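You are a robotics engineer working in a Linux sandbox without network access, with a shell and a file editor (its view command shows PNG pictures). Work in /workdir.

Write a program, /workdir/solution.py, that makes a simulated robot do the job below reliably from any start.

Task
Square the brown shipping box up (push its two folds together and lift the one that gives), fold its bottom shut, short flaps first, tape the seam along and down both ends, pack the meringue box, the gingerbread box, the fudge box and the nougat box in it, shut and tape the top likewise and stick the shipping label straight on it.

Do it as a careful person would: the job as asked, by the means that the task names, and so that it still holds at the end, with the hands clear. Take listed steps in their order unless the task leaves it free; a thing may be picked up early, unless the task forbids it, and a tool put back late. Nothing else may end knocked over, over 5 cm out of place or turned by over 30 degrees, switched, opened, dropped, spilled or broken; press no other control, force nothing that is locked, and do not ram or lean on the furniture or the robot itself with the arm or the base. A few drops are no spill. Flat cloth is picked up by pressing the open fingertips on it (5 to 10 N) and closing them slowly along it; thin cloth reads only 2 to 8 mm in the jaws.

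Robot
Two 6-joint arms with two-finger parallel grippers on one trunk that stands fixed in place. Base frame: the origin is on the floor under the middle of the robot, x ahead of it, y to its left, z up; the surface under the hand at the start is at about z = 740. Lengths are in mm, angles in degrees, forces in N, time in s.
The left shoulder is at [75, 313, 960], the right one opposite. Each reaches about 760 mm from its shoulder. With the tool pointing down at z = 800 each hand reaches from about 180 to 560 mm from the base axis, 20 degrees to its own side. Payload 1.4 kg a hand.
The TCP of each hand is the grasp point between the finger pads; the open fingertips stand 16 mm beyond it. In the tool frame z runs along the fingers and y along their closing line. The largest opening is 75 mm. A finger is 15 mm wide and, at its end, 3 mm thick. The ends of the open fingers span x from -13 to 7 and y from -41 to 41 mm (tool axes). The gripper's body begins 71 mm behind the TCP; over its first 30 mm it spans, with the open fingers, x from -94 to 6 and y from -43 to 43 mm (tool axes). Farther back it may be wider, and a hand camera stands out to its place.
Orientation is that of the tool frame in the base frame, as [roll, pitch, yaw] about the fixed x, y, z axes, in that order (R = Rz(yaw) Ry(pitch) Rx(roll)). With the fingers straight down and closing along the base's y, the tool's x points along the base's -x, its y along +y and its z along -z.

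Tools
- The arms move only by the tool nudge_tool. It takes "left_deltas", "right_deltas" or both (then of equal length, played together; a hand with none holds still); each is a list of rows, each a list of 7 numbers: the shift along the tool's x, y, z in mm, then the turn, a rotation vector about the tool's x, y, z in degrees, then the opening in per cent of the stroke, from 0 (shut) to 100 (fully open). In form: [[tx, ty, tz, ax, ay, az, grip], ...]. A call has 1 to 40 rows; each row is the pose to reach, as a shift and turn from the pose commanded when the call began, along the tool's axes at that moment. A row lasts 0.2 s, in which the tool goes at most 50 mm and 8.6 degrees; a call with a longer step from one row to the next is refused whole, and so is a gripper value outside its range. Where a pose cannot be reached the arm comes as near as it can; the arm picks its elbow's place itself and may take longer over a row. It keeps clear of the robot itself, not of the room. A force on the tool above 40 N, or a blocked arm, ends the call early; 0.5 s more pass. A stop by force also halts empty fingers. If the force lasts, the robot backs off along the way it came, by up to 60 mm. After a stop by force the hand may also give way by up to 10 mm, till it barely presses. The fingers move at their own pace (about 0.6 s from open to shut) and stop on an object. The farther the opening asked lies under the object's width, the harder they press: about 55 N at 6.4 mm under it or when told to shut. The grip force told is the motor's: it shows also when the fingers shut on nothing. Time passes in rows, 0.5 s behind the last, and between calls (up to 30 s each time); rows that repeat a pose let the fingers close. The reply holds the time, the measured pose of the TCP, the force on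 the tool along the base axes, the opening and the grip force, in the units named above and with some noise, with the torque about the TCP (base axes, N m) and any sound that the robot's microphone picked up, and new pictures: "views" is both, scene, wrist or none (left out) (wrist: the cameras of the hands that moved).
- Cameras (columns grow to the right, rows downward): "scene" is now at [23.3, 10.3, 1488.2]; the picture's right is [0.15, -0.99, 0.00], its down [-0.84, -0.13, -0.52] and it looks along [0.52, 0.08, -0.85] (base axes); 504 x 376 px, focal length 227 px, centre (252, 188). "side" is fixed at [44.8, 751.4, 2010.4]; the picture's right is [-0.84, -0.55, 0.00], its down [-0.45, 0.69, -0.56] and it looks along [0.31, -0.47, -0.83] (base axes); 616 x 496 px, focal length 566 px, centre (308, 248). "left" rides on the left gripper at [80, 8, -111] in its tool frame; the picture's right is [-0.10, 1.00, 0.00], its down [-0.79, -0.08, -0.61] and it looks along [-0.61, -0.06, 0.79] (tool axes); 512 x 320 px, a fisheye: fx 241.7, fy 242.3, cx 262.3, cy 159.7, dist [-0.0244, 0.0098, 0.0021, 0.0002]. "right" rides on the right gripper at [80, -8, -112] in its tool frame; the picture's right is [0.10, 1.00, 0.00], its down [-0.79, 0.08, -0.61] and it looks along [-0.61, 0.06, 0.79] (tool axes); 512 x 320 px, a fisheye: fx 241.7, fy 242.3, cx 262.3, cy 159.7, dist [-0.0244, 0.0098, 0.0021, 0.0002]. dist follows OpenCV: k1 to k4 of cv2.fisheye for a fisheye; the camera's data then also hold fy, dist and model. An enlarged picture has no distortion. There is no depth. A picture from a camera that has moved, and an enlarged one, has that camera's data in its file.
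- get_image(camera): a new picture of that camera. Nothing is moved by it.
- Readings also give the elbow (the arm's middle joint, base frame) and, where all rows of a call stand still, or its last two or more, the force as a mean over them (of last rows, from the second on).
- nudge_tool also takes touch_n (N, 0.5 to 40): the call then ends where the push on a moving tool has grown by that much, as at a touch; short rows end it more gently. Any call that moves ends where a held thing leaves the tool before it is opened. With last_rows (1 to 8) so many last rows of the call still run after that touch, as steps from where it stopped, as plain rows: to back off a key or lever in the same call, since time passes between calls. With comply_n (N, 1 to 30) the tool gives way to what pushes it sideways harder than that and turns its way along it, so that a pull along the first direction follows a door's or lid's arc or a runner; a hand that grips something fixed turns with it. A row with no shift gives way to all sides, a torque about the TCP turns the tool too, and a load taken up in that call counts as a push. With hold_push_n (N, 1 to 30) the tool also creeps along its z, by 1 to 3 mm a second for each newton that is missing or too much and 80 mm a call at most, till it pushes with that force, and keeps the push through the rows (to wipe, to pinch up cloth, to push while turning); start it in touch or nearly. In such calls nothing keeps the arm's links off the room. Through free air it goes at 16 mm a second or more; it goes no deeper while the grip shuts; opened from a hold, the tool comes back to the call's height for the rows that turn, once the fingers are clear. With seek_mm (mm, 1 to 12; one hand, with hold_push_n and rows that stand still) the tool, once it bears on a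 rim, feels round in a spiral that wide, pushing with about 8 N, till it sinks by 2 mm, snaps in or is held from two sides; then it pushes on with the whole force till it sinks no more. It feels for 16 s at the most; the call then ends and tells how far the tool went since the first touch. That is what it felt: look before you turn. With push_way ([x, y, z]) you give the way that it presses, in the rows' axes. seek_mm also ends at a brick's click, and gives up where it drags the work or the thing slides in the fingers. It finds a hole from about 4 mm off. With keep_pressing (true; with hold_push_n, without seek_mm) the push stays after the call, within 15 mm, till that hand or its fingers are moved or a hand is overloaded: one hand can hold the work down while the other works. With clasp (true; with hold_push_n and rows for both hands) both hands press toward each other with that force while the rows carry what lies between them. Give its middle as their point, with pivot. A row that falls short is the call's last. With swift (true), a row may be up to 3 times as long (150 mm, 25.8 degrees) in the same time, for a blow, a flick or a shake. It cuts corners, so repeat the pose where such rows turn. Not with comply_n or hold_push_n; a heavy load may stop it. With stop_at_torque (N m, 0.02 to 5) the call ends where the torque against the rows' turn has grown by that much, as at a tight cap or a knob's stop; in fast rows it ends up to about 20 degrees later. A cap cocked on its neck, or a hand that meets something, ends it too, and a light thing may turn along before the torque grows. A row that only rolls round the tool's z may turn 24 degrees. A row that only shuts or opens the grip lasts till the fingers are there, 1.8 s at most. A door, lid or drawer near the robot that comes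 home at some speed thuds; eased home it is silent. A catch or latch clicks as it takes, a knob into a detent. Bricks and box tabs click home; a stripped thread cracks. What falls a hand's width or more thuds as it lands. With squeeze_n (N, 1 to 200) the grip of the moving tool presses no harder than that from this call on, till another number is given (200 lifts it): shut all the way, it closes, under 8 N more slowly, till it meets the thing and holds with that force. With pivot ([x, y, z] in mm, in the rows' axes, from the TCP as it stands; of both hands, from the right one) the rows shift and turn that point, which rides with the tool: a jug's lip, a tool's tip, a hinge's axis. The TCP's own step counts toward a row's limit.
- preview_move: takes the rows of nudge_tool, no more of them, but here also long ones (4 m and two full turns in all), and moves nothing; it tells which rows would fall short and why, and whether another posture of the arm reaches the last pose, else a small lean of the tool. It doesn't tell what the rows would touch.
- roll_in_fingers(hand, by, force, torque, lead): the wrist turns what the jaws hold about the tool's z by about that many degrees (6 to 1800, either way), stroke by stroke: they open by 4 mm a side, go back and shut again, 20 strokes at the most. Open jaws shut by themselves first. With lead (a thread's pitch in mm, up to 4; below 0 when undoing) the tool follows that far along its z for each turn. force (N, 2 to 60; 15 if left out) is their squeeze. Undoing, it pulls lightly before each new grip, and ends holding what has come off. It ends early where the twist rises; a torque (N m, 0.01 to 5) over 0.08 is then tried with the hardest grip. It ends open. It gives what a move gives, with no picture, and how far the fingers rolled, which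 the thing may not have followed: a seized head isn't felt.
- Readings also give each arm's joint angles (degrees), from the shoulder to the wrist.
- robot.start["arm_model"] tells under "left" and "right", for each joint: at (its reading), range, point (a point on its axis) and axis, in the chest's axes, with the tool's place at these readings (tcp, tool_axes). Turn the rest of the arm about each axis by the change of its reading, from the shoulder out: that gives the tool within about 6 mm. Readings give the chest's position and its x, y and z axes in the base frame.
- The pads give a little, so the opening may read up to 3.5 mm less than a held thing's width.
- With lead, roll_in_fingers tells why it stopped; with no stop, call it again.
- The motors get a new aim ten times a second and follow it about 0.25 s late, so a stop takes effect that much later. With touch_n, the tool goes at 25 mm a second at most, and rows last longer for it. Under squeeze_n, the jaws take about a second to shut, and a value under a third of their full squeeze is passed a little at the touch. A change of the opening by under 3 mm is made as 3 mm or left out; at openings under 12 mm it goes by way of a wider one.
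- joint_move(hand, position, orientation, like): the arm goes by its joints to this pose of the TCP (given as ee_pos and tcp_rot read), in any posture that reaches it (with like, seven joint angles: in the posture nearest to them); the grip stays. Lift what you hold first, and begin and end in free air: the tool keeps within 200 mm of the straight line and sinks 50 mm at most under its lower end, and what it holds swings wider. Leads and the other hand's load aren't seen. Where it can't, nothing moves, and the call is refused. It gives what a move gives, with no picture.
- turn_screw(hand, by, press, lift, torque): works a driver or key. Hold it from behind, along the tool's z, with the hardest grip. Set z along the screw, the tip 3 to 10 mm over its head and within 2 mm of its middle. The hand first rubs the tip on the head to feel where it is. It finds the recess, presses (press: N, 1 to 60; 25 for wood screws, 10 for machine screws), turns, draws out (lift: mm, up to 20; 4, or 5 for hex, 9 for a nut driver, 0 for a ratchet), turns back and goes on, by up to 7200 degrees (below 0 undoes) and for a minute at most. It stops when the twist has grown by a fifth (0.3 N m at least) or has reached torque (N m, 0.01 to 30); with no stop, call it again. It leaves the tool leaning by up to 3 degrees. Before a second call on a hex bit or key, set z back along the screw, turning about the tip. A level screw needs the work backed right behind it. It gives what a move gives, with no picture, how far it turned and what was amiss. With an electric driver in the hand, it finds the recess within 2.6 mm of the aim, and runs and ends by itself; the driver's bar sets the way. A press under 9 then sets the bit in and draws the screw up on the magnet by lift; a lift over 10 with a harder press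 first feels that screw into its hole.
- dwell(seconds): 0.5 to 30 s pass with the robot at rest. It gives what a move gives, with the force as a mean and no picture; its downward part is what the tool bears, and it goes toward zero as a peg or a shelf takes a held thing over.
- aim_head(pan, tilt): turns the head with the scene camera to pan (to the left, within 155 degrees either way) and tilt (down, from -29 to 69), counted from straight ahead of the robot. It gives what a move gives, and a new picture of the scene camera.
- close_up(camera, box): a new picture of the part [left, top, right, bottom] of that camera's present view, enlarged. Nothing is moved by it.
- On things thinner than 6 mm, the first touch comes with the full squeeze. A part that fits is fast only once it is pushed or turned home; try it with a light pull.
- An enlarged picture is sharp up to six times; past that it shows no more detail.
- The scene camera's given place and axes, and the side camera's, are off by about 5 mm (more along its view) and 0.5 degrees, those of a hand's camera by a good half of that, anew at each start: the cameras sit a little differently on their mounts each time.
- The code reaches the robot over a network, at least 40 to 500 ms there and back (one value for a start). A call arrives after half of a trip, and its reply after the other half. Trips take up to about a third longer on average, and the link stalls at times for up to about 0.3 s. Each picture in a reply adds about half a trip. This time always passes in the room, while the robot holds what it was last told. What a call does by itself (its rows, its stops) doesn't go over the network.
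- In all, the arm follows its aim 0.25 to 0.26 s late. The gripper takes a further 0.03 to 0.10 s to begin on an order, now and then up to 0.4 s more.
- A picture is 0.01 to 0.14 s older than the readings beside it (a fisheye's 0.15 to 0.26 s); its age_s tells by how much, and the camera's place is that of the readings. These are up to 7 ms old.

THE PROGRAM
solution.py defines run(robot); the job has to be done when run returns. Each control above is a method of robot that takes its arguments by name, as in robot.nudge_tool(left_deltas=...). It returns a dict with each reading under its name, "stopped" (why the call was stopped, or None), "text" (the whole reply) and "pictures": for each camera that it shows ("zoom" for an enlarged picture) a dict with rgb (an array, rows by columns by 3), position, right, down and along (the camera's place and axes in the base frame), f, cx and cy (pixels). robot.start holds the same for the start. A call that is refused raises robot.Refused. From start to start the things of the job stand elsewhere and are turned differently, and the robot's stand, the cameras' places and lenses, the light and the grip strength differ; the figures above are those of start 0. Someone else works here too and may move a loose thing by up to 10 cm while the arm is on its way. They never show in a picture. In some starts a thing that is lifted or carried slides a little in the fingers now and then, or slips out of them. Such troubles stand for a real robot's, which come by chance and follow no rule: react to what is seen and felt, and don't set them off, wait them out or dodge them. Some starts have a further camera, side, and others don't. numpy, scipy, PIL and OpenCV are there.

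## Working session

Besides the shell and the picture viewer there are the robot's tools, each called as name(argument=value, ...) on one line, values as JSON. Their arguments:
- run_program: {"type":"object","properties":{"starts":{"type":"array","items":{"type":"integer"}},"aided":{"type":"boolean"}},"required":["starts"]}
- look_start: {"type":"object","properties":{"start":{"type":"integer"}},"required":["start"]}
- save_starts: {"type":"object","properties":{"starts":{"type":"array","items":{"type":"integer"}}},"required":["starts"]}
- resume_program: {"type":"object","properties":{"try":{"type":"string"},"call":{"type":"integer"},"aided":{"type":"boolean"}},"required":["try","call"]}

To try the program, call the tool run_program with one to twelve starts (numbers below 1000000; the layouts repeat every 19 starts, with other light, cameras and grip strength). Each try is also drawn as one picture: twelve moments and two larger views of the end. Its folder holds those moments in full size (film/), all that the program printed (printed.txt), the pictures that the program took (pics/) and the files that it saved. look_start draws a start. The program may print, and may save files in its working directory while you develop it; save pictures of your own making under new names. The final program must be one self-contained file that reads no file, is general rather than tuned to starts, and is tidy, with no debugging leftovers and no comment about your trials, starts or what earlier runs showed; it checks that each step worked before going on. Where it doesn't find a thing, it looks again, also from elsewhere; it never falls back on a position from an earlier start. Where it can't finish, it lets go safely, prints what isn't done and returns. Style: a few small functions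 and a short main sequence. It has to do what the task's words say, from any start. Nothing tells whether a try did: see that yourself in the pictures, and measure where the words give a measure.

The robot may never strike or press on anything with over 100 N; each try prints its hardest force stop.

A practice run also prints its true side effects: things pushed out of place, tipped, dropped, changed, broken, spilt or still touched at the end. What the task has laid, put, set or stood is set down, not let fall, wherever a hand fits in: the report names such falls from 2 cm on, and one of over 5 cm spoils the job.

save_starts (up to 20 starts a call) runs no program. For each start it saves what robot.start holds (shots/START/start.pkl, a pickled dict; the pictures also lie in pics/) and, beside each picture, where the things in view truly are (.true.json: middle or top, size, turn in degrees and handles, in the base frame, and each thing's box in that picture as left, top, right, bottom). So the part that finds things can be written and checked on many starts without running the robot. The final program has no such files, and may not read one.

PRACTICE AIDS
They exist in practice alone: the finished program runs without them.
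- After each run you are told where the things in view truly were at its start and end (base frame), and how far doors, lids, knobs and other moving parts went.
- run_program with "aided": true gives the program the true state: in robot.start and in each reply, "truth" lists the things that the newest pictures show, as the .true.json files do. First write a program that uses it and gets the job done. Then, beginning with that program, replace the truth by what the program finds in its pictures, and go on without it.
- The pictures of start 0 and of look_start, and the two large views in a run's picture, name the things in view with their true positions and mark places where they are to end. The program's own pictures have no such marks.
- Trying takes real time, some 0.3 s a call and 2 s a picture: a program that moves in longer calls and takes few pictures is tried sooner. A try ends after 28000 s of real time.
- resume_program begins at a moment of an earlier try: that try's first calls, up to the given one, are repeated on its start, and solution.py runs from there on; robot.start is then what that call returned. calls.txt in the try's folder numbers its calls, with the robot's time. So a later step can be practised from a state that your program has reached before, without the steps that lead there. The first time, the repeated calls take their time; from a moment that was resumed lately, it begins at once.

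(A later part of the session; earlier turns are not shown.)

```bash
cd /workdir && cat src/c_robot.py && cat exp/cl.py
```

```text
# ---------------------------------------------------------------- the arms

JOINTS = [0, 1, 3, 4, 5, 6]                           # the readings that belong to real joints
STIFFNESS = np.radians([80, 80, 80, 12, 12, 12]) * 1000  # N mm per degree
FRICTION = np.array([0.3, 0.9, 0.9, 0.9, 0.9, 0.7])   # degrees by which a joint trails its command
HOME = np.array([0.0, 0, 90, 0, 90, 0])               # upper arm upright, hand straight ahead
PARKED = np.array([-42.0, 0, 95, 75, 90, 0])
CARRYING = np.array([-35.0, 0, 85, 10, 60, 0])        # parked with the gun
SHOWN = np.array([[26, 54, 48, 79, 90, 35], [-17, 40, 66, 75, 38, -102], [-27, 36, 70, 67, 42, 16],
                  [-39, 6, 125, 54, 45, 1], [1, 1, 103, 76, 90, 44], [8, -23, 131, 43, 36, -66],
                  [6, -43, 159, 13, 36, -87], [44, -10, 153, -38, 56, -68], [24, 21, 115, -27, 39, -56],
                  [20, 30, 90, 35, 50, -30]], float)   # postures in which the head sees both fingertips
TIP = 16.0                                            # a hand's frame lies this far beyond the TCP
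FREE = np.zeros(3)
OTHER, WAYS = {"left": "right", "right": "left"}, {"left": 1, "right": -1}
ROOM = [block(np.eye(4), (100, -900, 0), (1000, 900, TABLE + 75)),   # what lies on the table, and the easel behind
        block(shift(630, 0, TABLE) @ turn(Y, 30), (0, -450, 0), (300, 450, 300))]
TRUNK = [block(np.eye(4), (-100, -425, 0), (152, 425, 853)), block(np.eye(4), (-40, -35, 0), (30, 35, 1600)),
         block(np.eye(4), (-100, -130, 1380), (140, 130, 1600)),
         *(block(shift(y=y), (0, -32, 0), (106, 32, 1000)) for y in (-300, 300))]
BULK = np.array([(-44, 0, -176, 41), (90, 0, -139, 26), *((x, way * y, z, r) for way in (1, -1) for x, y, z, r in (
    (-77, 40, -77, 36), (-7, 45, -68, 32), (-6, 32, -19, 29)))])   # the balls of a hand that the robot keeps off its trunk


class Miss(Exception):
    """A step didn't work."""


def check(condition, trouble):
    if not condition:
        raise Miss(trouble)


def hand(tip, toward=0, pitch=90, roll=0, lean=0):
    """A hand frame whose fingers point along this heading and so far down, leaning to the right.

    Unrolled, the camera is below the hand; a roll of 90 takes it to the left.
    """
    return frame(tip) @ turn(Z, toward) @ turn(X, lean) @ turn(Y, 90 + pitch) @ turn(Z, roll)


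def hand_blocks(T, opening=75):
    """The room that a hand takes up."""
    side = opening / 2
    return [block(T, low, high) for low, high in (
        ((-30, -side - 8, -35), (6, side + 8, 0)), ((-65, -side - 18, -60), (6, side + 18, -35)),
        ((-100, -side - 42, -125), (8, side + 42, -60)), ((-80, -36, -250), (0, 36, -125)),
        ((0, -25, -160), (112, 25, -105)))]


def hand_balls(opening):
    """Balls (x, y, z, radius) that cover a hand."""
    finger = np.array([(0, 1, -4, 5), (-6, 3, -20, 9), (0, 5, -38, 7), (-31, 5, -39, 8), (-45, 8, -55, 10),
                       (-4, 12, -72, 11), (-85, 10, -82, 14)]) + (0, opening / 2, 0, 0)
    side = np.vstack([finger, (-80, 30, -105, 18), (-45, 30, -105, 18), (-10, 30, -105, 18)])
    return np.vstack([side, side * (1, -1, 1, 1), (-45, 0, -140, 40), (25, 0, -150, 10), (50, 0, -145, 10),
                      (88, 0, -130, 26)])


def carried(T, balls):
    return np.c_[at(T, balls[:, :3]), balls[:, 3]]


def clearance(balls, blocks):
    """The least gap between balls and blocks; below 0 where they overlap."""
    gaps = [np.inf]
    for T, half in blocks:
        d = np.abs((balls[:, :3] - T[:3, 3]) @ T[:3, :3]) - half
        gaps.append((np.linalg.norm(np.maximum(d, 0), axis=1) + np.minimum(d.max(1), 0) - balls[:, 3]).min())
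    return min(gaps)


def spacing(balls, others):
    """The least gap between two sets of balls."""
    return (np.linalg.norm(balls[:, None, :3] - others[:, :3], axis=2) - balls[:, 3:] - others[:, 3]).min()


def easiest(options, trouble):
    """The earliest of the options that gives about as little trouble as any."""
    best = (np.inf, None)
    for i, option in enumerate(options):
        if best[0] > 8 * i / len(options):
            best = min(best, (trouble(option) + 8 * i / len(options), i))
    log("easiest", best[1], [o for o in options[best[1]] if np.ndim(o) == 0] if isinstance(options[0], tuple) else options[best[1]] if np.ndim(options[0]) == 0 else "", round(best[0], 1))
    return options[best[1]]


class Arm:
    """One arm: its geometry, how far it truly is from its readings, and what it was last told."""

    def __init__(self, start, side):
        model, chest = start["arm_model"][side], np.array(start["chest position"])
        self.zero, self.limits = np.array(model["at"])[JOINTS], (np.array(model["range"])[JOINTS] + (1, -1)).T
        self.limits[0, 2] = 16                        # the elbow is never told to go quite straight
        self.pivots, self.axes = np.array(model["point"])[JOINTS] + chest, unit(np.array(model["axis"])[JOINTS])
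        self.tool = aim(model["tcp"] + chest, *np.array(model["tool_axes"])[[2, 0]])
        self.home = self.chain(HOME)
        self.error = np.zeros(9)                      # joint offsets and a shift of the shoulder
        self.read = self.goal = self.told = np.array(start[side + "_joint angles"])[JOINTS]
        self.lead, self.bias = np.zeros(6), np.zeros(6)
        self.push, self.trim, self.grip = np.zeros(3), np.zeros(3), 100.0
        self.camera = moved(inv(self.chain(self.read)[0]), start["pictures"][side])
        self.borne, self.middle, self.margin, self.adrift = 0, FREE, 13, False
        self.hold()

    def hold(self, name=None, grasp=np.eye(4), balls=(), weight=0, middle=FREE, point=FREE):
        """Note what the hand holds, and in which grasp.

        In the thing's frame, balls cover it, its weight acts at middle, and it pushes at point.
        """
        self.thing, self.grasp, self.held = name, grasp, carried(inv(grasp), np.reshape(balls, (-1, 4)))
        self.weight, self.point = weight, at(inv(grasp), point)
        if weight:
            self.middle = at(inv(grasp), middle)

    def chain(self, q):
        """The TCP's frame, the joints' places and their axes, as the robot reckons them."""
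        T, pivots, axes = np.eye(4), [], []
        for pivot, axis, angle in zip(self.pivots, self.axes, q - self.zero):
            pivots.append(at(T, pivot))
            axes.append(T[:3, :3] @ axis)
            T = T @ turn(axis, angle, pivot)
        return T @ self.tool, np.array(pivots), np.array(axes)

    def pose(self, q):
        """Where the hand truly is at these readings."""
        return frame(self.error[6:]) @ self.chain(q + self.error[:6])[0] @ shift(z=TIP)

    def jacobian(self, q, point):
        """How far a point of the hand moves for a degree of each joint."""
        T, pivots, axes = self.chain(q + self.error[:6])
        return np.radians(np.cross(axes, at(T, TIP * Z + point) - pivots)).T

    def solve(self, T):
        """The readings that put the hand at T, and by how much T lies beyond the arm's length."""
        home, (base, shoulder, elbow, pitch, yaw, roll), axes = self.home
        motion, hand_way = frame(-self.error[6:]) @ T @ inv(home @ shift(z=TIP)), axes[0, 2]
        wrist = at(motion, (yaw[0], roll[1], roll[2])) - base
        down, left, spin = Rotation.from_matrix((turn(Z, -heading(wrist)) @ motion)[:3, :3]).as_euler("YZX", True)
        upper, fore, span = (complex(v[0], v[2]) for v in (
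            elbow - shoulder, pitch - elbow, (np.hypot(*wrist[:2]), 0, wrist[2]) + base - shoulder
            - (yaw - pitch)[0] * np.array([cos(down), 0, -sin(down)])))
        bend = np.arccos(np.clip((abs(span) ** 2 - abs(upper) ** 2 - abs(fore) ** 2) / abs(2 * upper * fore), -1, 1))
        first = np.angle((abs(upper) + abs(fore) * np.exp(-1j * bend)) * upper / span, True)
        second = np.degrees(bend) + np.angle(fore / upper, True)
        q = HOME + (hand_way * heading(wrist), first, second, down - first - second, -hand_way * left, hand_way * spin)
        return q - self.error[:6], max(abs(span) - abs(upper) - abs(fore) + 4, 0)

    def joints(self, T):
        """The readings that bring the hand to T, or nearly so."""
        q, beyond = self.solve(T)
        near = np.clip(q, *self.limits)
        if beyond > 2 or (near != q).any(): unreach("", round(beyond), q)
        check(beyond < 30 and np.abs(near - q).max() < 20, "an arm can't get there")
        return near

    def effort(self, A, B):
        """How long a move is, in millimetres or what takes as long in turns of the hand and the joints."""
        far, angle = apart(A, B)
        return max(far, 5 * angle, 6 * np.abs(self.solve(A)[0] - self.solve(B)[0]).max())

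    def leeway(self, q):
        """How far the hand and what it holds stay from the trunk."""
        return clearance(carried(self.chain(q)[0] @ shift(z=TIP), np.vstack([BULK, self.held])), TRUNK)

    def strain(self, path):
        """How ill a list of poses suits the arm: 0 if all are easy, over 14 if one can't be reached."""
        worst = 0
        for T in np.reshape(path, (-1, 4, 4)):
            q, beyond = self.solve(T)
            room = np.minimum(q - self.limits[0], self.limits[1] - q).min()
            worst = max(worst, beyond + max(13 - room, 0) + max(self.margin - self.leeway(q), 0))
        return worst

    def give(self, q):
        """How far the soft joints must be told beyond q to bear the load and push as wanted."""
        torques = self.push @ self.jacobian(q, self.point) + self.borne * self.jacobian(q, self.middle)[2]
        return np.degrees(torques) / STIFFNESS

    def firmer(self, most):
        """The push, up to most, that takes up the better part of what the tip lags behind its goal."""
        J = self.jacobian(self.goal, self.point)
        softness = J * np.degrees(1 / STIFFNESS) @ J.T + np.eye(3)
        push = self.push + 0.8 * np.linalg.solve(softness, at(self.pose(self.goal) - self.pose(self.read), self.point))
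        return push * min(1, most / (np.linalg.norm(push) + 1e-9))

    def catch_up(self, force, most):
        """Trim the push, up to most, by what the tip lags behind its goal across the force; returns that lag."""
        J = self.jacobian(self.goal, self.point)
        across = np.eye(3) - np.outer(force, force) / (force @ force + 1e-9)
        lag = across @ at(self.pose(self.goal) - self.pose(self.read), self.point)
        self.trim = across @ (self.trim + 0.7 * np.linalg.solve(J * np.degrees(1 / STIFFNESS) @ J.T + np.eye(3), lag))
        self.trim *= min(1, most / (np.linalg.norm(self.trim) + 1e-9))
        return np.linalg.norm(lag)

    def command(self, q):
        """The command that brings the arm to q, ahead of it by the joints' friction."""
        self.lead, self.goal = np.clip(self.lead + 6 * (q - self.goal), -FRICTION, FRICTION), q
        return np.clip(q + self.lead + self.bias + self.give(q), *self.limits)

    def balls(self, q, opening=None):
        T, pivots, _ = self.chain(q + self.error[:6])
        links = np.vstack([np.linspace(pivots[1:3], pivots[2:4], 7).reshape(-1, 3), pivots[4:]])
        own = carried(T @ shift(z=TIP), np.vstack([hand_balls(0.75 * self.grip if opening is None else opening), self.held]))
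        return carried(frame(self.error[6:]), np.vstack([np.c_[links, np.full(len(links), 44)], own]))

    def blocks(self):
        pivots = self.chain(self.read + self.error[:6])[1] + self.error[6:]
        links = [block(aim(a, b - a, X + Y), (-42, -42, -35), (42, 42, np.linalg.norm(b - a) + 35))
                 for a, b in zip(pivots[1:5], pivots[2:])]
        return links + hand_blocks(self.pose(self.read), 0.75 * self.grip)


class Rig:
    """The robot, moved by true poses of its fingertips."""

    def __init__(self, robot):
        self.robot, self.last = robot, robot.start
        self.arms = {side: Arm(robot.start, side) for side in HANDS}
        self.camera, self.camera_error = robot.start["pictures"]["scene"], np.eye(4)
        self.places, self.shapes, self.rooms = {}, {}, {}   # by name, a thing's frame, its shape and the blocks round it
        self.sounds, self.berths = "", list(BERTHS)
        self.lifting = self.taken = None                    # the grasp that lifted the gun, and the pose that took a sweet

    def remember(self, name, T, shape, room=None):
        self.places[name], self.shapes[name], self.rooms[name] = T, shape, placed(T, room or shape.solids)
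        return T

    def around(self, *but):
        """The blocks round the things on the table."""
        return [b for name, blocks in self.rooms.items() if name not in but for b in blocks]

    def note(self, reply):
        self.last = reply
        self.sounds += "".join(line for line in reply["text"].splitlines() if "heard" in line)
        for side, arm in self.arms.items():
            arm.read = np.array(reply[side + "_joint angles"])[JOINTS]
        return reply

    def pose(self, side):
        return self.arms[side].pose(self.arms[side].read)

    def goal(self, side):
        return self.arms[side].pose(self.arms[side].goal)

    def opening(self, side):
        return self.last[side + "_opening"]

    def anchor(self, side):
        """Tell the arm to stay where it is, so that its command is known; close to the robot's body that has to wait."""
        arm = self.arms[side]
        arm.lead, arm.bias, arm.push, arm.borne, arm.adrift = np.zeros(6), np.zeros(6), FREE, 0, False
        arm.told = arm.goal = arm.read
        T = arm.chain(arm.told)[0]
        angles = Rotation.from_matrix(T[:3, :3]).as_euler("xyz", degrees=True)
        try:
            self.note(self.robot.joint_move(hand=side, position=T[:3, 3].tolist(), orientation=angles.tolist()))
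        except self.robot.Refused:
            log("anchor refused")
            arm.adrift = True

    def take_up(self):
        """Tell the arms in two goes to bear what they now hold: a sudden change would pass for a blocked arm."""
        arms = {side: arm for side, arm in self.arms.items() if abs(arm.weight - arm.borne) > 0.1}
        for share in (0.5, 1) if arms else ():
            for arm in arms.values():
                arm.borne += share * (arm.weight - arm.borne)
            self.play({side: [arm.command(arm.goal)] for side, arm in arms.items()})

    def play(self, commands, **options):
        """Send equally long lists of joint commands as rows, split where a step is too long."""
        rows = {side: [] for side in commands}
        for step in zip(*commands.values()):
            ends = {side: ((rows[side] or [self.arms[side].told])[-1], q) for side, q in zip(commands, step)}
            size = max(np.max(np.array(apart(*map(self.arms[side].pose, pair))) / (46, 7.8))
                       for side, pair in ends.items())
            for side, (a, b) in ends.items():
                rows[side] += list(np.linspace(a, b, int(size) + 2)[1:])
        for first in range(0, len(rows[side]), 40):
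            deltas = {}
            for side in rows:
                arm, part = self.arms[side], rows[side][first:first + 40]
< truncated lines 284-378 >
...rm and the trunk."""
        arm, other = self.arms[side], self.arms[OTHER[side]]
        blocks, others = ROOM + self.around(), other.balls(other.goal)

        def gap(q):
            balls = arm.balls(q)
            return min(clearance(balls, blocks), spacing(balls, others) - 10, arm.leeway(q) + 5)

        def steps(vias):
            stops = [arm.goal, *vias, end]
            return np.vstack([np.linspace(a, b, int(np.abs(b - a).max() / 5) + 2)[1:] for a, b in zip(stops, stops[1:])])

        def cost(vias):
            path = steps(vias)
            gone = np.cumsum(np.abs(np.diff(path, axis=0, prepend=[arm.goal]))[:, :4].max(1))
            wanted = np.minimum(30, np.minimum(first + gone, last + gone[-1] - gone)) - 3
            return sum(max(want - gap(q), 0) for want, q in zip(wanted, path)), len(path)

        first, last, random = gap(arm.goal), gap(end), np.random.default_rng(0)
        line, best = np.linspace(arm.goal, end, 6)[[1, 4]], ((np.inf, 0), None)
        for i in range(150):
            vias = line - 9 * i * np.array([0, 1, 0, -0.5, 0, 0]) if i < 5 else best[1] + random.normal(0, 7, (2, 6))
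            vias = np.clip(vias, *arm.limits)
            best = min(best, (cost(vias), vias), key=lambda b: b[0][0] + b[0][1] / 4)
            if best[0][0] < 4:
                break
        if i > 5: log("route", side, i, best[0], first, last)
        return steps(best[1])

    def travel(self, targets):
        """Take each hand in turn through free air to a pose, or to joint angles."""
        self.take_up()
        for side, target in targets.items():
            arm = self.arms[side]
            end = arm.joints(target) if np.ndim(target) == 2 else target
            arm.push = arm.trim = FREE
            self.play({side: [arm.command(q) for q in self.route(side, end)]})

    def parked(self, side):
        return CARRYING if self.arms[side].thing == GUN else PARKED

    def busy(self, sides):
        return [side for side in sides if np.abs(self.arms[side].goal - self.parked(side)).max() > 3]

    def park(self, *sides):
        for side in self.busy(sides or HANDS):
            self.travel({side: self.parked(side)})
            if self.arms[side].adrift:
                self.anchor(side)

    def withdraw(self):
        """Stop pushing, let go of all that isn't carried, lift the hands clear and park them."""
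        busy = self.busy(HANDS)
        for side in reversed(busy):
            arm = self.arms[side]
            if self.opening(side) < 8 and arm.thing != LABEL:
                arm.hold()
            arm.goal = arm.read
            self.ease({side: self.pose(side)})
        for side in sorted(busy, key=lambda side: self.arms[side].weight):
            arm, T = self.arms[side], self.pose(side)
            if not arm.thing:
                self.grip({side: min(self.opening(side) + 16, 75)})
            T = T @ shift(z=-50 * (T[2, 2] > -0.65 and not arm.thing))
            rises = np.linspace(np.clip(TABLE + 290 - T[2, 3], 40, 260), 0, 9)
            rise = next((z for z in rises if arm.strain(shift(z=z) @ T) < 10), 0)
            self.ease({side: [T, shift(z=rise) @ T]}, 90)
            self.park(side)

    def settle(self, *sides):
        """In free air, correct the commands till the hands stand where they should."""
        for tries in range(4):
            commands = {}
            for side in sides:
                arm = self.arms[side]
                miss, far = arm.goal - arm.read, apart(self.pose(side), self.goal(side))[0]
                if far > 9 and tries > 1:
                    arm.bias = np.zeros(6)
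                    raise Miss(f"something is in the way of the {side} hand")
                if far > 1.5 or np.abs(miss).max() > 0.7:
                    off = np.abs(miss) > 0.15
                    lead = np.where(off, FRICTION * np.sign(miss), arm.lead)
                    q = arm.told + off * (miss + 0.8 * (lead - arm.lead) * (lead * arm.lead <= 0))
                    arm.lead, arm.bias = lead, q - arm.goal - lead - arm.give(arm.goal)
                    commands[side] = [np.clip(q, *arm.limits)] * 2
            if not commands:
                return
            self.play(commands)

    def grip(self, openings, squeeze=200):
        """Open or shut the fingers to so many millimetres."""
        for side, opening in openings.items():
            self.arms[side].grip = float(np.clip(opening / 0.75, 0, 100))
        self.play({side: [self.arms[side].told] * 4 for side in openings}, squeeze_n=squeeze)

    def rest(self, seconds=0.6):
        self.note(self.robot.dwell(seconds=seconds))

    def look(self, point, radius, side=None):
        """A close-up of what lies within radius of a point, from the head or from the hand on one side."""
        point, error, view = np.array(point, float), self.camera_error, moved(self.camera_error, self.camera)
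        if side:
            arm, tcp = self.arms[side], self.pose(side) @ shift(z=-TIP)
            error, view = tcp @ inv(arm.chain(arm.read)[0]), moved(tcp, arm.camera)
        size, pixel = np.array(view["rgb"].shape[1::-1]), project(view, point)
        half = np.minimum(size / size[1] * radius * scale(view, point), size / 2).astype(int)
        if side:
            off = (pixel - size / 2) / view["f"]
            pixel = size / 2 + view["f"] * unit(off) * np.arctan(np.linalg.norm(off))
        middle = np.clip(pixel, half, size - half).astype(int)
        reply = self.robot.close_up(camera=side or "scene", box=np.r_[middle - half, middle + half].tolist())
        return moved(error, reply["pictures"]["zoom"])

    def blocks(self):
        """The parts of the robot that may hide something from the head."""
        return [block(np.eye(4), (0, -420, 0), (168, 420, 835))] + [b for arm in self.arms.values() for b in arm.blocks()]


# ---------------------------------------------------------------- calibration

def finger_corners(side, opening):
    """The corners of the last 36 mm of a finger in the hand's frame: four at its tip, then four behind."""
    section = np.array([[5, 0, 0], [-6, 0, 0], [5, 2.5, 0], [-6, 2, 0],
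                        [5.5, 0, -36], [-37, 0, -36], [5.5, 9.5, -36], [-37, 9, -36]])
    return (section + (0, opening / 2, 0)) * (1, side, 1)


def finger_match(picture, corners, reach):
    """How well a dark finger with these corners fits, for every shift of up to reach pixels."""
    pixels = project(picture, corners)
    low = np.floor(pixels.min(0)).astype(int) - 8
    size = np.ceil(pixels.max(0)).astype(int) + 8 - low
    shape, root = np.zeros(size[::-1] * 3, np.uint8), np.ones(size[::-1], np.uint8)
    cv2.fillConvexPoly(shape, cv2.convexHull((((pixels - low) * 3 + 1) * 16).astype(np.int32)), 255, shift=4)
    cv2.fillConvexPoly(root, cv2.convexHull((pixels[4:] - low).astype(np.int32)), 0)
    shape = cv2.GaussianBlur(cv2.resize(shape, tuple(size), interpolation=cv2.INTER_AREA) / 255, (0, 0), 1)
    weight = np.clip(cv2.distanceTransform(root, cv2.DIST_L2, 3) / 8 - 0.5, 0, 1)
    outline = (-np.dstack(np.gradient(shape)) * weight[..., None]).astype(np.float32)
    slope = np.dstack(np.gradient(cv2.GaussianBlur(np.log(picture["rgb"].max(2) + np.float32(10)), (0, 0), 0.8)))
    slope /= np.linalg.norm(slope, axis=2, keepdims=True) + 0.1
    window = cv2.warpAffine(slope, np.c_[np.eye(2), reach - low], tuple(size + 2 * reach))
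    return cv2.matchTemplate(window, outline, cv2.TM_CCORR) / np.linalg.norm(outline, axis=2).sum()


def find_fingertips(picture, T, opening, reach, slack):
    """The pixels of both fingertips, sought within reach mm of the pose T; None if they don't show."""
    reach, slack = (int(mm * scale(picture, T[:3, 3])) for mm in (reach, slack))
    fingers = [at(T, finger_corners(side, opening)) for side in (-1, 1)]
    fits = [finger_match(picture, corners, reach + slack) for corners in fingers]
    both = sum(cv2.dilate(fit, np.ones((2 * slack + 1,) * 2)) for fit in fits)[slack:-slack, slack:-slack]
    u, v = cv2.minMaxLoc(cv2.GaussianBlur(both, (0, 0), 2))[3]
    peaks = [cv2.minMaxLoc(fit[v:v + 2 * slack + 1, u:u + 2 * slack + 1]) for fit in fits]
    if min(peak[1] for peak in peaks) < 0.33:
        return None
    return np.array([project(picture, corners[:4].mean(0)) + peak[3] + (u, v) - reach - slack
                     for corners, peak in zip(fingers, peaks)])


def fit_arm(arm, views):
    """Find an arm's errors from (readings, opening, picture) views of its fingertips; True if they agree."""
    def misses(error):
        arm.error, found = error, []
        for q, opening, picture, pixels in seen:
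            tips = at(arm.pose(q), [finger_corners(side, opening)[:4].mean(0) for side in (-1, 1)])
            miss = (project(picture, tips) - pixels) / scale(picture, tips[0])
            found += [miss.mean(0), (miss[0] - miss[1]) / 0.6]
        return np.concatenate(found + [error / (1, 1.5, 1.5, 4, 3, 3, 20, 10, 8)])

    for reach, slack in ((38, 5), (12, 3), (4, 2)):
        seen = [(q, opening, picture, find_fingertips(picture, arm.pose(q), opening, reach, slack))
                for q, opening, picture in views]
        seen = [view for view in seen if view[3] is not None]
        fit = least_squares(misses, arm.error, loss="soft_l1")
        arm.error = fit.x
    log("cal", len(seen), fit.fun[:-9].std(), fit.x)
    return len(seen) >= 6 and np.median(np.abs(fit.fun)) < 1.5


def calibrate(rig, side):
    """Show a hand to the head in several postures, and learn how far it is from its readings."""
    views = []
    rig.grip({side: 75})
    for q in SHOWN:
        rig.swing({side: q})
        rig.rest()
        views.append((rig.arms[side].read, rig.opening(side), rig.look(rig.pose(side)[:3, 3], 80)))
    rig.swing({side: PARKED})
    check(fit_arm(rig.arms[side], views), f"the {side} fingertips can't be made out")

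def boxframe(rig):
    r=rig.robot.close_up(camera='scene',box=[150,70,350,280]);t=things(r)
    return t
def rel(rig,tag):
    t=boxframe(rig)
    try:
        y=level(t['inside']['yaw']+90);top=np.array(t['inside']['top'])
        C=[np.array(v['centre']) for k,v in t.items() if k in('','back wall')]
        k0=[k for k in t if k in('','back wall')][0]
        c=C[0]+(82 if k0=='' else -82)*y;c=c+y*((top-c)@y)
        B=aim(c,top-c,np.cross(y,top-c))
        log(tag,'box',c,'tilt %.0f'%np.degrees(np.arctan2(B[:3,2]@np.cross(y,Z),B[2,2])),t['inside']['yaw'],'L',at(inv(B),rig.pose('left')[:3,3]),'R',at(inv(B),rig.pose('right')[:3,3]),'z',rig.pose('left')[2,3].round(),rig.pose('right')[2,3].round(),[np.round(rig.last[h+'_force']) for h in HANDS])
    except Exception as e: log(tag,'no truth',list(t),e)
def cl(rig):
    seat,_=find_box(rig,OPEN,SHUT)
    def carry(T,force,speed=30): rig.move(clasping(T),speed,{side:-way*force*T[:3,1] for side,way in WAYS.items()})
    hold=seat@turn(Z,-90)
    rig.grip(dict.fromkeys(HANDS,0))
    rig.travel({side:shift(z=70)@T for side,T in clasping(hold,35).items()})
    rig.move(clasping(hold,10),100);rig.settle(*HANDS);rel(rig,'free')
    carry(hold,0);rel(rig,'zero');carry(hold,7);rel(rig,'mid')
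    carry(hold@shift(z=30),7);rel(rig,'up');rig.rest(3);rel(rig,'rest')
    carry(hold@shift(-30,0,30),7);rel(rig,'back');carry(hold@shift(0,0,30),7);carry(hold,7);rel(rig,'down');carry(hold,0)
    hold=hold@shift(-25,0,-22)
    rig.move(clasping(hold@shift(25,0,22),10),60);rig.move(clasping(hold,10),60);rig.settle(*HANDS);carry(hold,0);carry(hold,7);rel(rig,'off')
    for z in (15,30,45,60,75,90):
        carry(hold@shift(z=z),7);rel(rig,'z%d'%z)
    rig.rest(2);rel(rig,'rest')
def cl2(rig):
    seat,_=find_box(rig,OPEN,SHUT)
    def carry(T,force,speed=30): rig.move(clasping(T),speed,{side:-way*force*T[:3,1] for side,way in WAYS.items()})
    hold=seat@turn(Z,-90);first=True
    for op,N,l,r in ((0,7,(-35,90,0,45),(35,90,0,-45)),(0,7,(15,59,0,15),(-30,59,0,-15)),(0,7,(0,68,0,22),(-15,68,0,-22)),(0,13,(-8,78,0,28),(0,78,0,-28)),(14,7,(-8,78,0,28),(0,78,0,-28))):
        CLASP.update(left=l,right=r);log('try',op,N,l,r,[round(rig.arms[h].strain(T)) for h,T in clasping(hold).items()])
        rig.grip(dict.fromkeys(HANDS,op))
        if first: rig.travel({side:shift(z=70)@T for side,T in clasping(hold,35).items()});first=False
        rig.move(clasping(hold,16),100);rig.settle(*HANDS)
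        carry(hold,0);carry(hold,N)
        carry(hold@shift(z=22),N);rig.rest(1);rel(rig,'up')
        carry(hold,N);carry(hold,0,60);rig.move(clasping(hold,16),100)
def dist(rig,tag):
    L,R=rig.pose('left')[:3,3],rig.pose('right')[:3,3];H=inv(rig.hold_)
    log('  ',tag,'d=%.1f'%np.linalg.norm(L-R),'L',at(H,L),'R',at(H,R),'e',[rig.arms[h].told-rig.arms[h].read for h in HANDS])
def cl3(rig):
    seat,_=find_box(rig,OPEN,SHUT)
    def carry(T,force,speed=30): rig.move(clasping(T),speed,{side:-way*force*T[:3,1]+rig.arms[side].trim for side,way in WAYS.items()})
    hold=rig.hold_=seat@turn(Z,-90);first=True
    for op,N,l,r in ((0,7,(-8,78,0,28),(0,78,0,-28)),(0,7,(-35,90,0,45),(35,90,0,-45)),(0,7,(-35,90,0,35),(35,90,0,-35))):
        CLASP.update(left=l,right=r);log('try',op,N,l,r,[round(rig.arms[h].strain(T)) for h,T in clasping(hold).items()])
        for h,T in clasping(hold).items():
            a=rig.arms[h];J=hold[:3,:3].T@a.jacobian(a.solve(T)[0],FREE);log(h,a.solve(T)[0],'\n',J*np.degrees(1/STIFFNESS)@J.T,'\n',J*FRICTION)
        rig.grip(dict.fromkeys(HANDS,op))
        if first: rig.travel({side:shift(z=70)@T for side,T in clasping(hold,35).items()});first=False
        rig.move(clasping(hold,16),100);rig.settle(*HANDS);dist(rig,'free')
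        for f in (0,2,4,6,7): carry(hold,f);dist(rig,'f%d'%f)
        for z in (8,16,24,32):
            carry(hold@shift(z=z),N);dist(rig,'z%d'%z)
        rel(rig,'up')
        carry(hold,N);carry(hold,0,60);rig.move(clasping(hold,16),100)
def cl4(rig):
    seat,_=find_box(rig,OPEN,SHUT)
    def carry(T,force,speed=30): rig.move(clasping(T),speed,{side:-way*force*T[:3,1]+rig.arms[side].trim for side,way in WAYS.items()})
    hold=rig.hold_=seat@turn(Z,-90)@shift(z=15);first=True
    for op,N,l,r in ((0,7,(-8,78,0,28),(0,78,0,-28)),(0,7,(-35,90,0,45),(35,90,0,-45)),(0,7,(0,62,0,4),(-20,62,0,-4))):
        CLASP.update(left=l,right=r);log('try',op,N,l,r,[round(rig.arms[h].strain(T)) for h,T in clasping(hold).items()])
        rig.grip(dict.fromkeys(HANDS,op))
        if first: rig.travel({side:shift(z=70)@T for side,T in clasping(hold,35).items()});first=False
        rig.move(clasping(hold,16),100);rig.move(clasping(hold,5),100);rig.settle(*HANDS);dist(rig,'free')
        for f in (0,7): carry(hold,f);dist(rig,'f%d'%f)
        for z in (-10,-20,-30,-40):
            carry(hold@shift(z=z),N);dist(rig,'z%d'%z)
        rel(rig,'down')
        carry(hold@shift(z=-10),N);dist(rig,'z-10');carry(hold@shift(z=5),N);dist(rig,'z5');rel(rig,'up')
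        carry(hold@shift(z=-20),N);carry(hold@shift(z=-20),0,60);rig.move(clasping(hold@shift(z=-20),16),100)
```

```bash
cd /workdir && sed -n 278,382p src/c_robot.py; cat exp/fr.py
```

```text
            for side, (a, b) in ends.items():
                rows[side] += list(np.linspace(a, b, int(size) + 2)[1:])
        for first in range(0, len(rows[side]), 40):
            deltas = {}
            for side in rows:
                arm, part = self.arms[side], rows[side][first:first + 40]
                base = inv(arm.chain(arm.told)[0])
                deltas[side + "_deltas"] = [[*D[:3, 3].tolist(), *rotvec(D).tolist(), arm.grip]
                                            for D in (base @ arm.chain(q)[0] for q in part)]
                arm.told = part[-1]
            reply = self.note(self.robot.nudge_tool(**deltas, **options))
            if reply["stopped"] or "short" in reply["text"]:
                log("STOP", reply["stopped"], [line for line in reply["text"].splitlines() if "short" in line], [(self.arms[h].goal, self.arms[h].told - self.arms[h].read, reply[h + "_force"]) for h in rows])
                for side in rows:
                    self.arms[side].margin += 4 * (self.arms[side].leeway(self.arms[side].read) < 30)
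                    self.anchor(side)
                raise Miss(reply["stopped"] or "an arm can't get there")

    def move(self, paths, speed=150, push=None):
        """Take the hands through their lists of poses, straight from one to the next, at speed mm/s.

        push gives for a hand the force that its tip is to exert by the end of the first leg.
        """
        self.take_up()
        paths = {side: [self.goal(side), *np.reshape(path, (-1, 4, 4))] for side, path in paths.items()}
        commands = {side: [] for side in paths}
        for leg in zip(*(zip(path, path[1:]) for path in paths.values())):
            size = max(self.arms[side].effort(*ends) for side, ends in zip(paths, leg))
            count = max(int(size / (0.2 * speed)) + 1, 4 if push else 1)
            for side, ends in zip(paths, leg):
                arm = self.arms[side]
                pushes = np.linspace(arm.push, (push or {}).get(side, arm.push), count + 1)
                for i in range(1, count + 1):
                    arm.push = pushes[i]
                    commands[side].append(arm.command(arm.joints(between(*ends, i / count))))
            push = None
        self.play(commands)

    def reach(self, poses, forces=None, most=6, within=3, speed=40):
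        """Move to poses, pushing up to most newtons harder till the tips are within so many mm of them.

        forces gives for a hand the force with which it bears on the work: that way the work stops it.
        """
        forces = {side: np.array((forces or {}).get(side, FREE), float) for side in poses}
        for _ in range(4):
            self.move(poses, speed, {side: forces[side] + self.arms[side].trim for side in poses})
            if max([self.arms[side].catch_up(forces[side], most) for side in poses]) < within:
                return True
        return False

    def touch(self, poses):
        """Lower the hands step by step till they stall on what lies at about these poses; returns how far above those."""
        heights, before = {}, dict.fromkeys(poses, np.inf)
        for z in range(-4, -35, -6):
            going = {side: T for side, T in poses.items() if side not in heights}
            self.move({side: [shift(z=z) @ T] * 2 for side, T in going.items()}, 30)
            for side, T in going.items():
                height = self.pose(side)[2, 3] - T[2, 3]
                if height > z + 7 and height > before[side] - 2:
                    heights[side] = height
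                before[side] = height
            if len(heights) == len(poses):
                self.move({side: shift(z=heights[side]) @ T for side, T in poses.items()}, 30)
                log("touch", z, {side: round(float(h), 1) for side, h in heights.items()})
                return heights
        raise Miss("the fingers touch nothing")

    def bear(self, poses, forces):
        """Push on what lies at about these poses, and stay where that stops the hands; returns their shifts from the poses."""
        self.move(poses, 30, {side: forces[side] * Z / 2 for side in poses})
        self.move({side: [T] * 2 for side, T in poses.items()}, 30, forces)
        shifts = {side: frame(self.pose(side)[:3, 3] - T[:3, 3]) for side, T in poses.items()}
        log("bear", {side: S[:3, 3] for side, S in shifts.items()})
        self.move({side: shifts[side] @ T for side, T in poses.items()}, 30)
        return shifts

    def press(self, side, force):
        """Stay, and push with this force."""
        self.arms[side].trim = FREE
        self.move({side: self.goal(side)}, push={side: force})

    def ease(self, paths, speed=60):
        """Move, and stop pushing."""
        for side in paths:
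            self.arms[side].trim = FREE
        self.move(paths, speed, dict.fromkeys(paths, FREE))

    def trouble(self, side, poses, blocks, opening):
        """How ill these poses suit the arm, and how much too near to the blocks they take it."""
        arm = self.arms[side]
        gap = min(clearance(arm.balls(arm.solve(T)[0], opening), blocks) for T in poses)
        return arm.strain(poses) + max(12 - gap, 0)

    def swing(self, postures):
        """Take the arms to these joint angles, each joint at an even pace."""
        count = int(max(np.abs(q - self.arms[side].goal).max() for side, q in postures.items()) / 6) + 1
        steps = {side: np.linspace(self.arms[side].goal, q, count + 1)[1:] for side, q in postures.items()}
        self.play({side: [self.arms[side].command(q) for q in steps[side]] for side in steps})

    def route(self, side, end):
        """Joint angles on the way to end that keep clear of the things, the other arm and the trunk."""
        arm, other = self.arms[side], self.arms[OTHER[side]]
        blocks, others = ROOM + self.around(), other.balls(other.goal)

        def gap(q):
def fr(rig):
    seat,_=find_box(rig,OPEN,SHUT)
    def boxat():
        r=rig.robot.close_up(camera='scene',box=[150,100,350,280]);t=things(r)['inside'];return np.array(t['top'][:2]),t['yaw']
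    p0,_=boxat();s0=seat.copy();way=1;q=p0
    for op,al,be in ((0,41,0),(0,32,15),(0,35,25),(0,22,22),(0,12,28),(0,22,12),(0,0,45),(0,-20,18)):
        seat=shift(*(q-p0))@s0
        tw=min(range(-180,180,10),key=lambda tw:rig.arms['left'].strain(frame(at(seat,(52,40,LID+25)))@hand((0,0,0),tw,90-al,0,-be))+abs(wrap(tw+40))/40)
        T=frame(at(seat,(52,40,LID)))@hand((0,0,0),tw,90-al,0,-be)@shift(y=0)
        T=shift(z=op/2*sin(be))@T
        log('try',op,al,be,round(rig.arms['left'].strain(T)))
        if rig.arms['left'].strain(T)>14: continue
        rig.grip({'left':op})
        rig.move({'left':shift(z=25)@T},100) if al!=41 else rig.travel({'left':shift(z=25)@T})
        rig.move({'left':T},40)
        S=rig.bear({'left':T},{'left':-7*Z})['left'];a=rig.pose('left')[:3,3];p=q
        d=way*seat[:3,1];way=-way
        rig.move({'left':frame(20*d)@S@T},20,{'left':-7*Z+4.5*d});rig.rest()
        b=rig.pose('left')[:3,3];q,yaw=boxat()
        log('RESULT',op,al,be,'tip',b-a,'box',q-p,yaw)
        rig.ease({'left':[rig.pose('left'),shift(z=25)@rig.pose('left')]})
```

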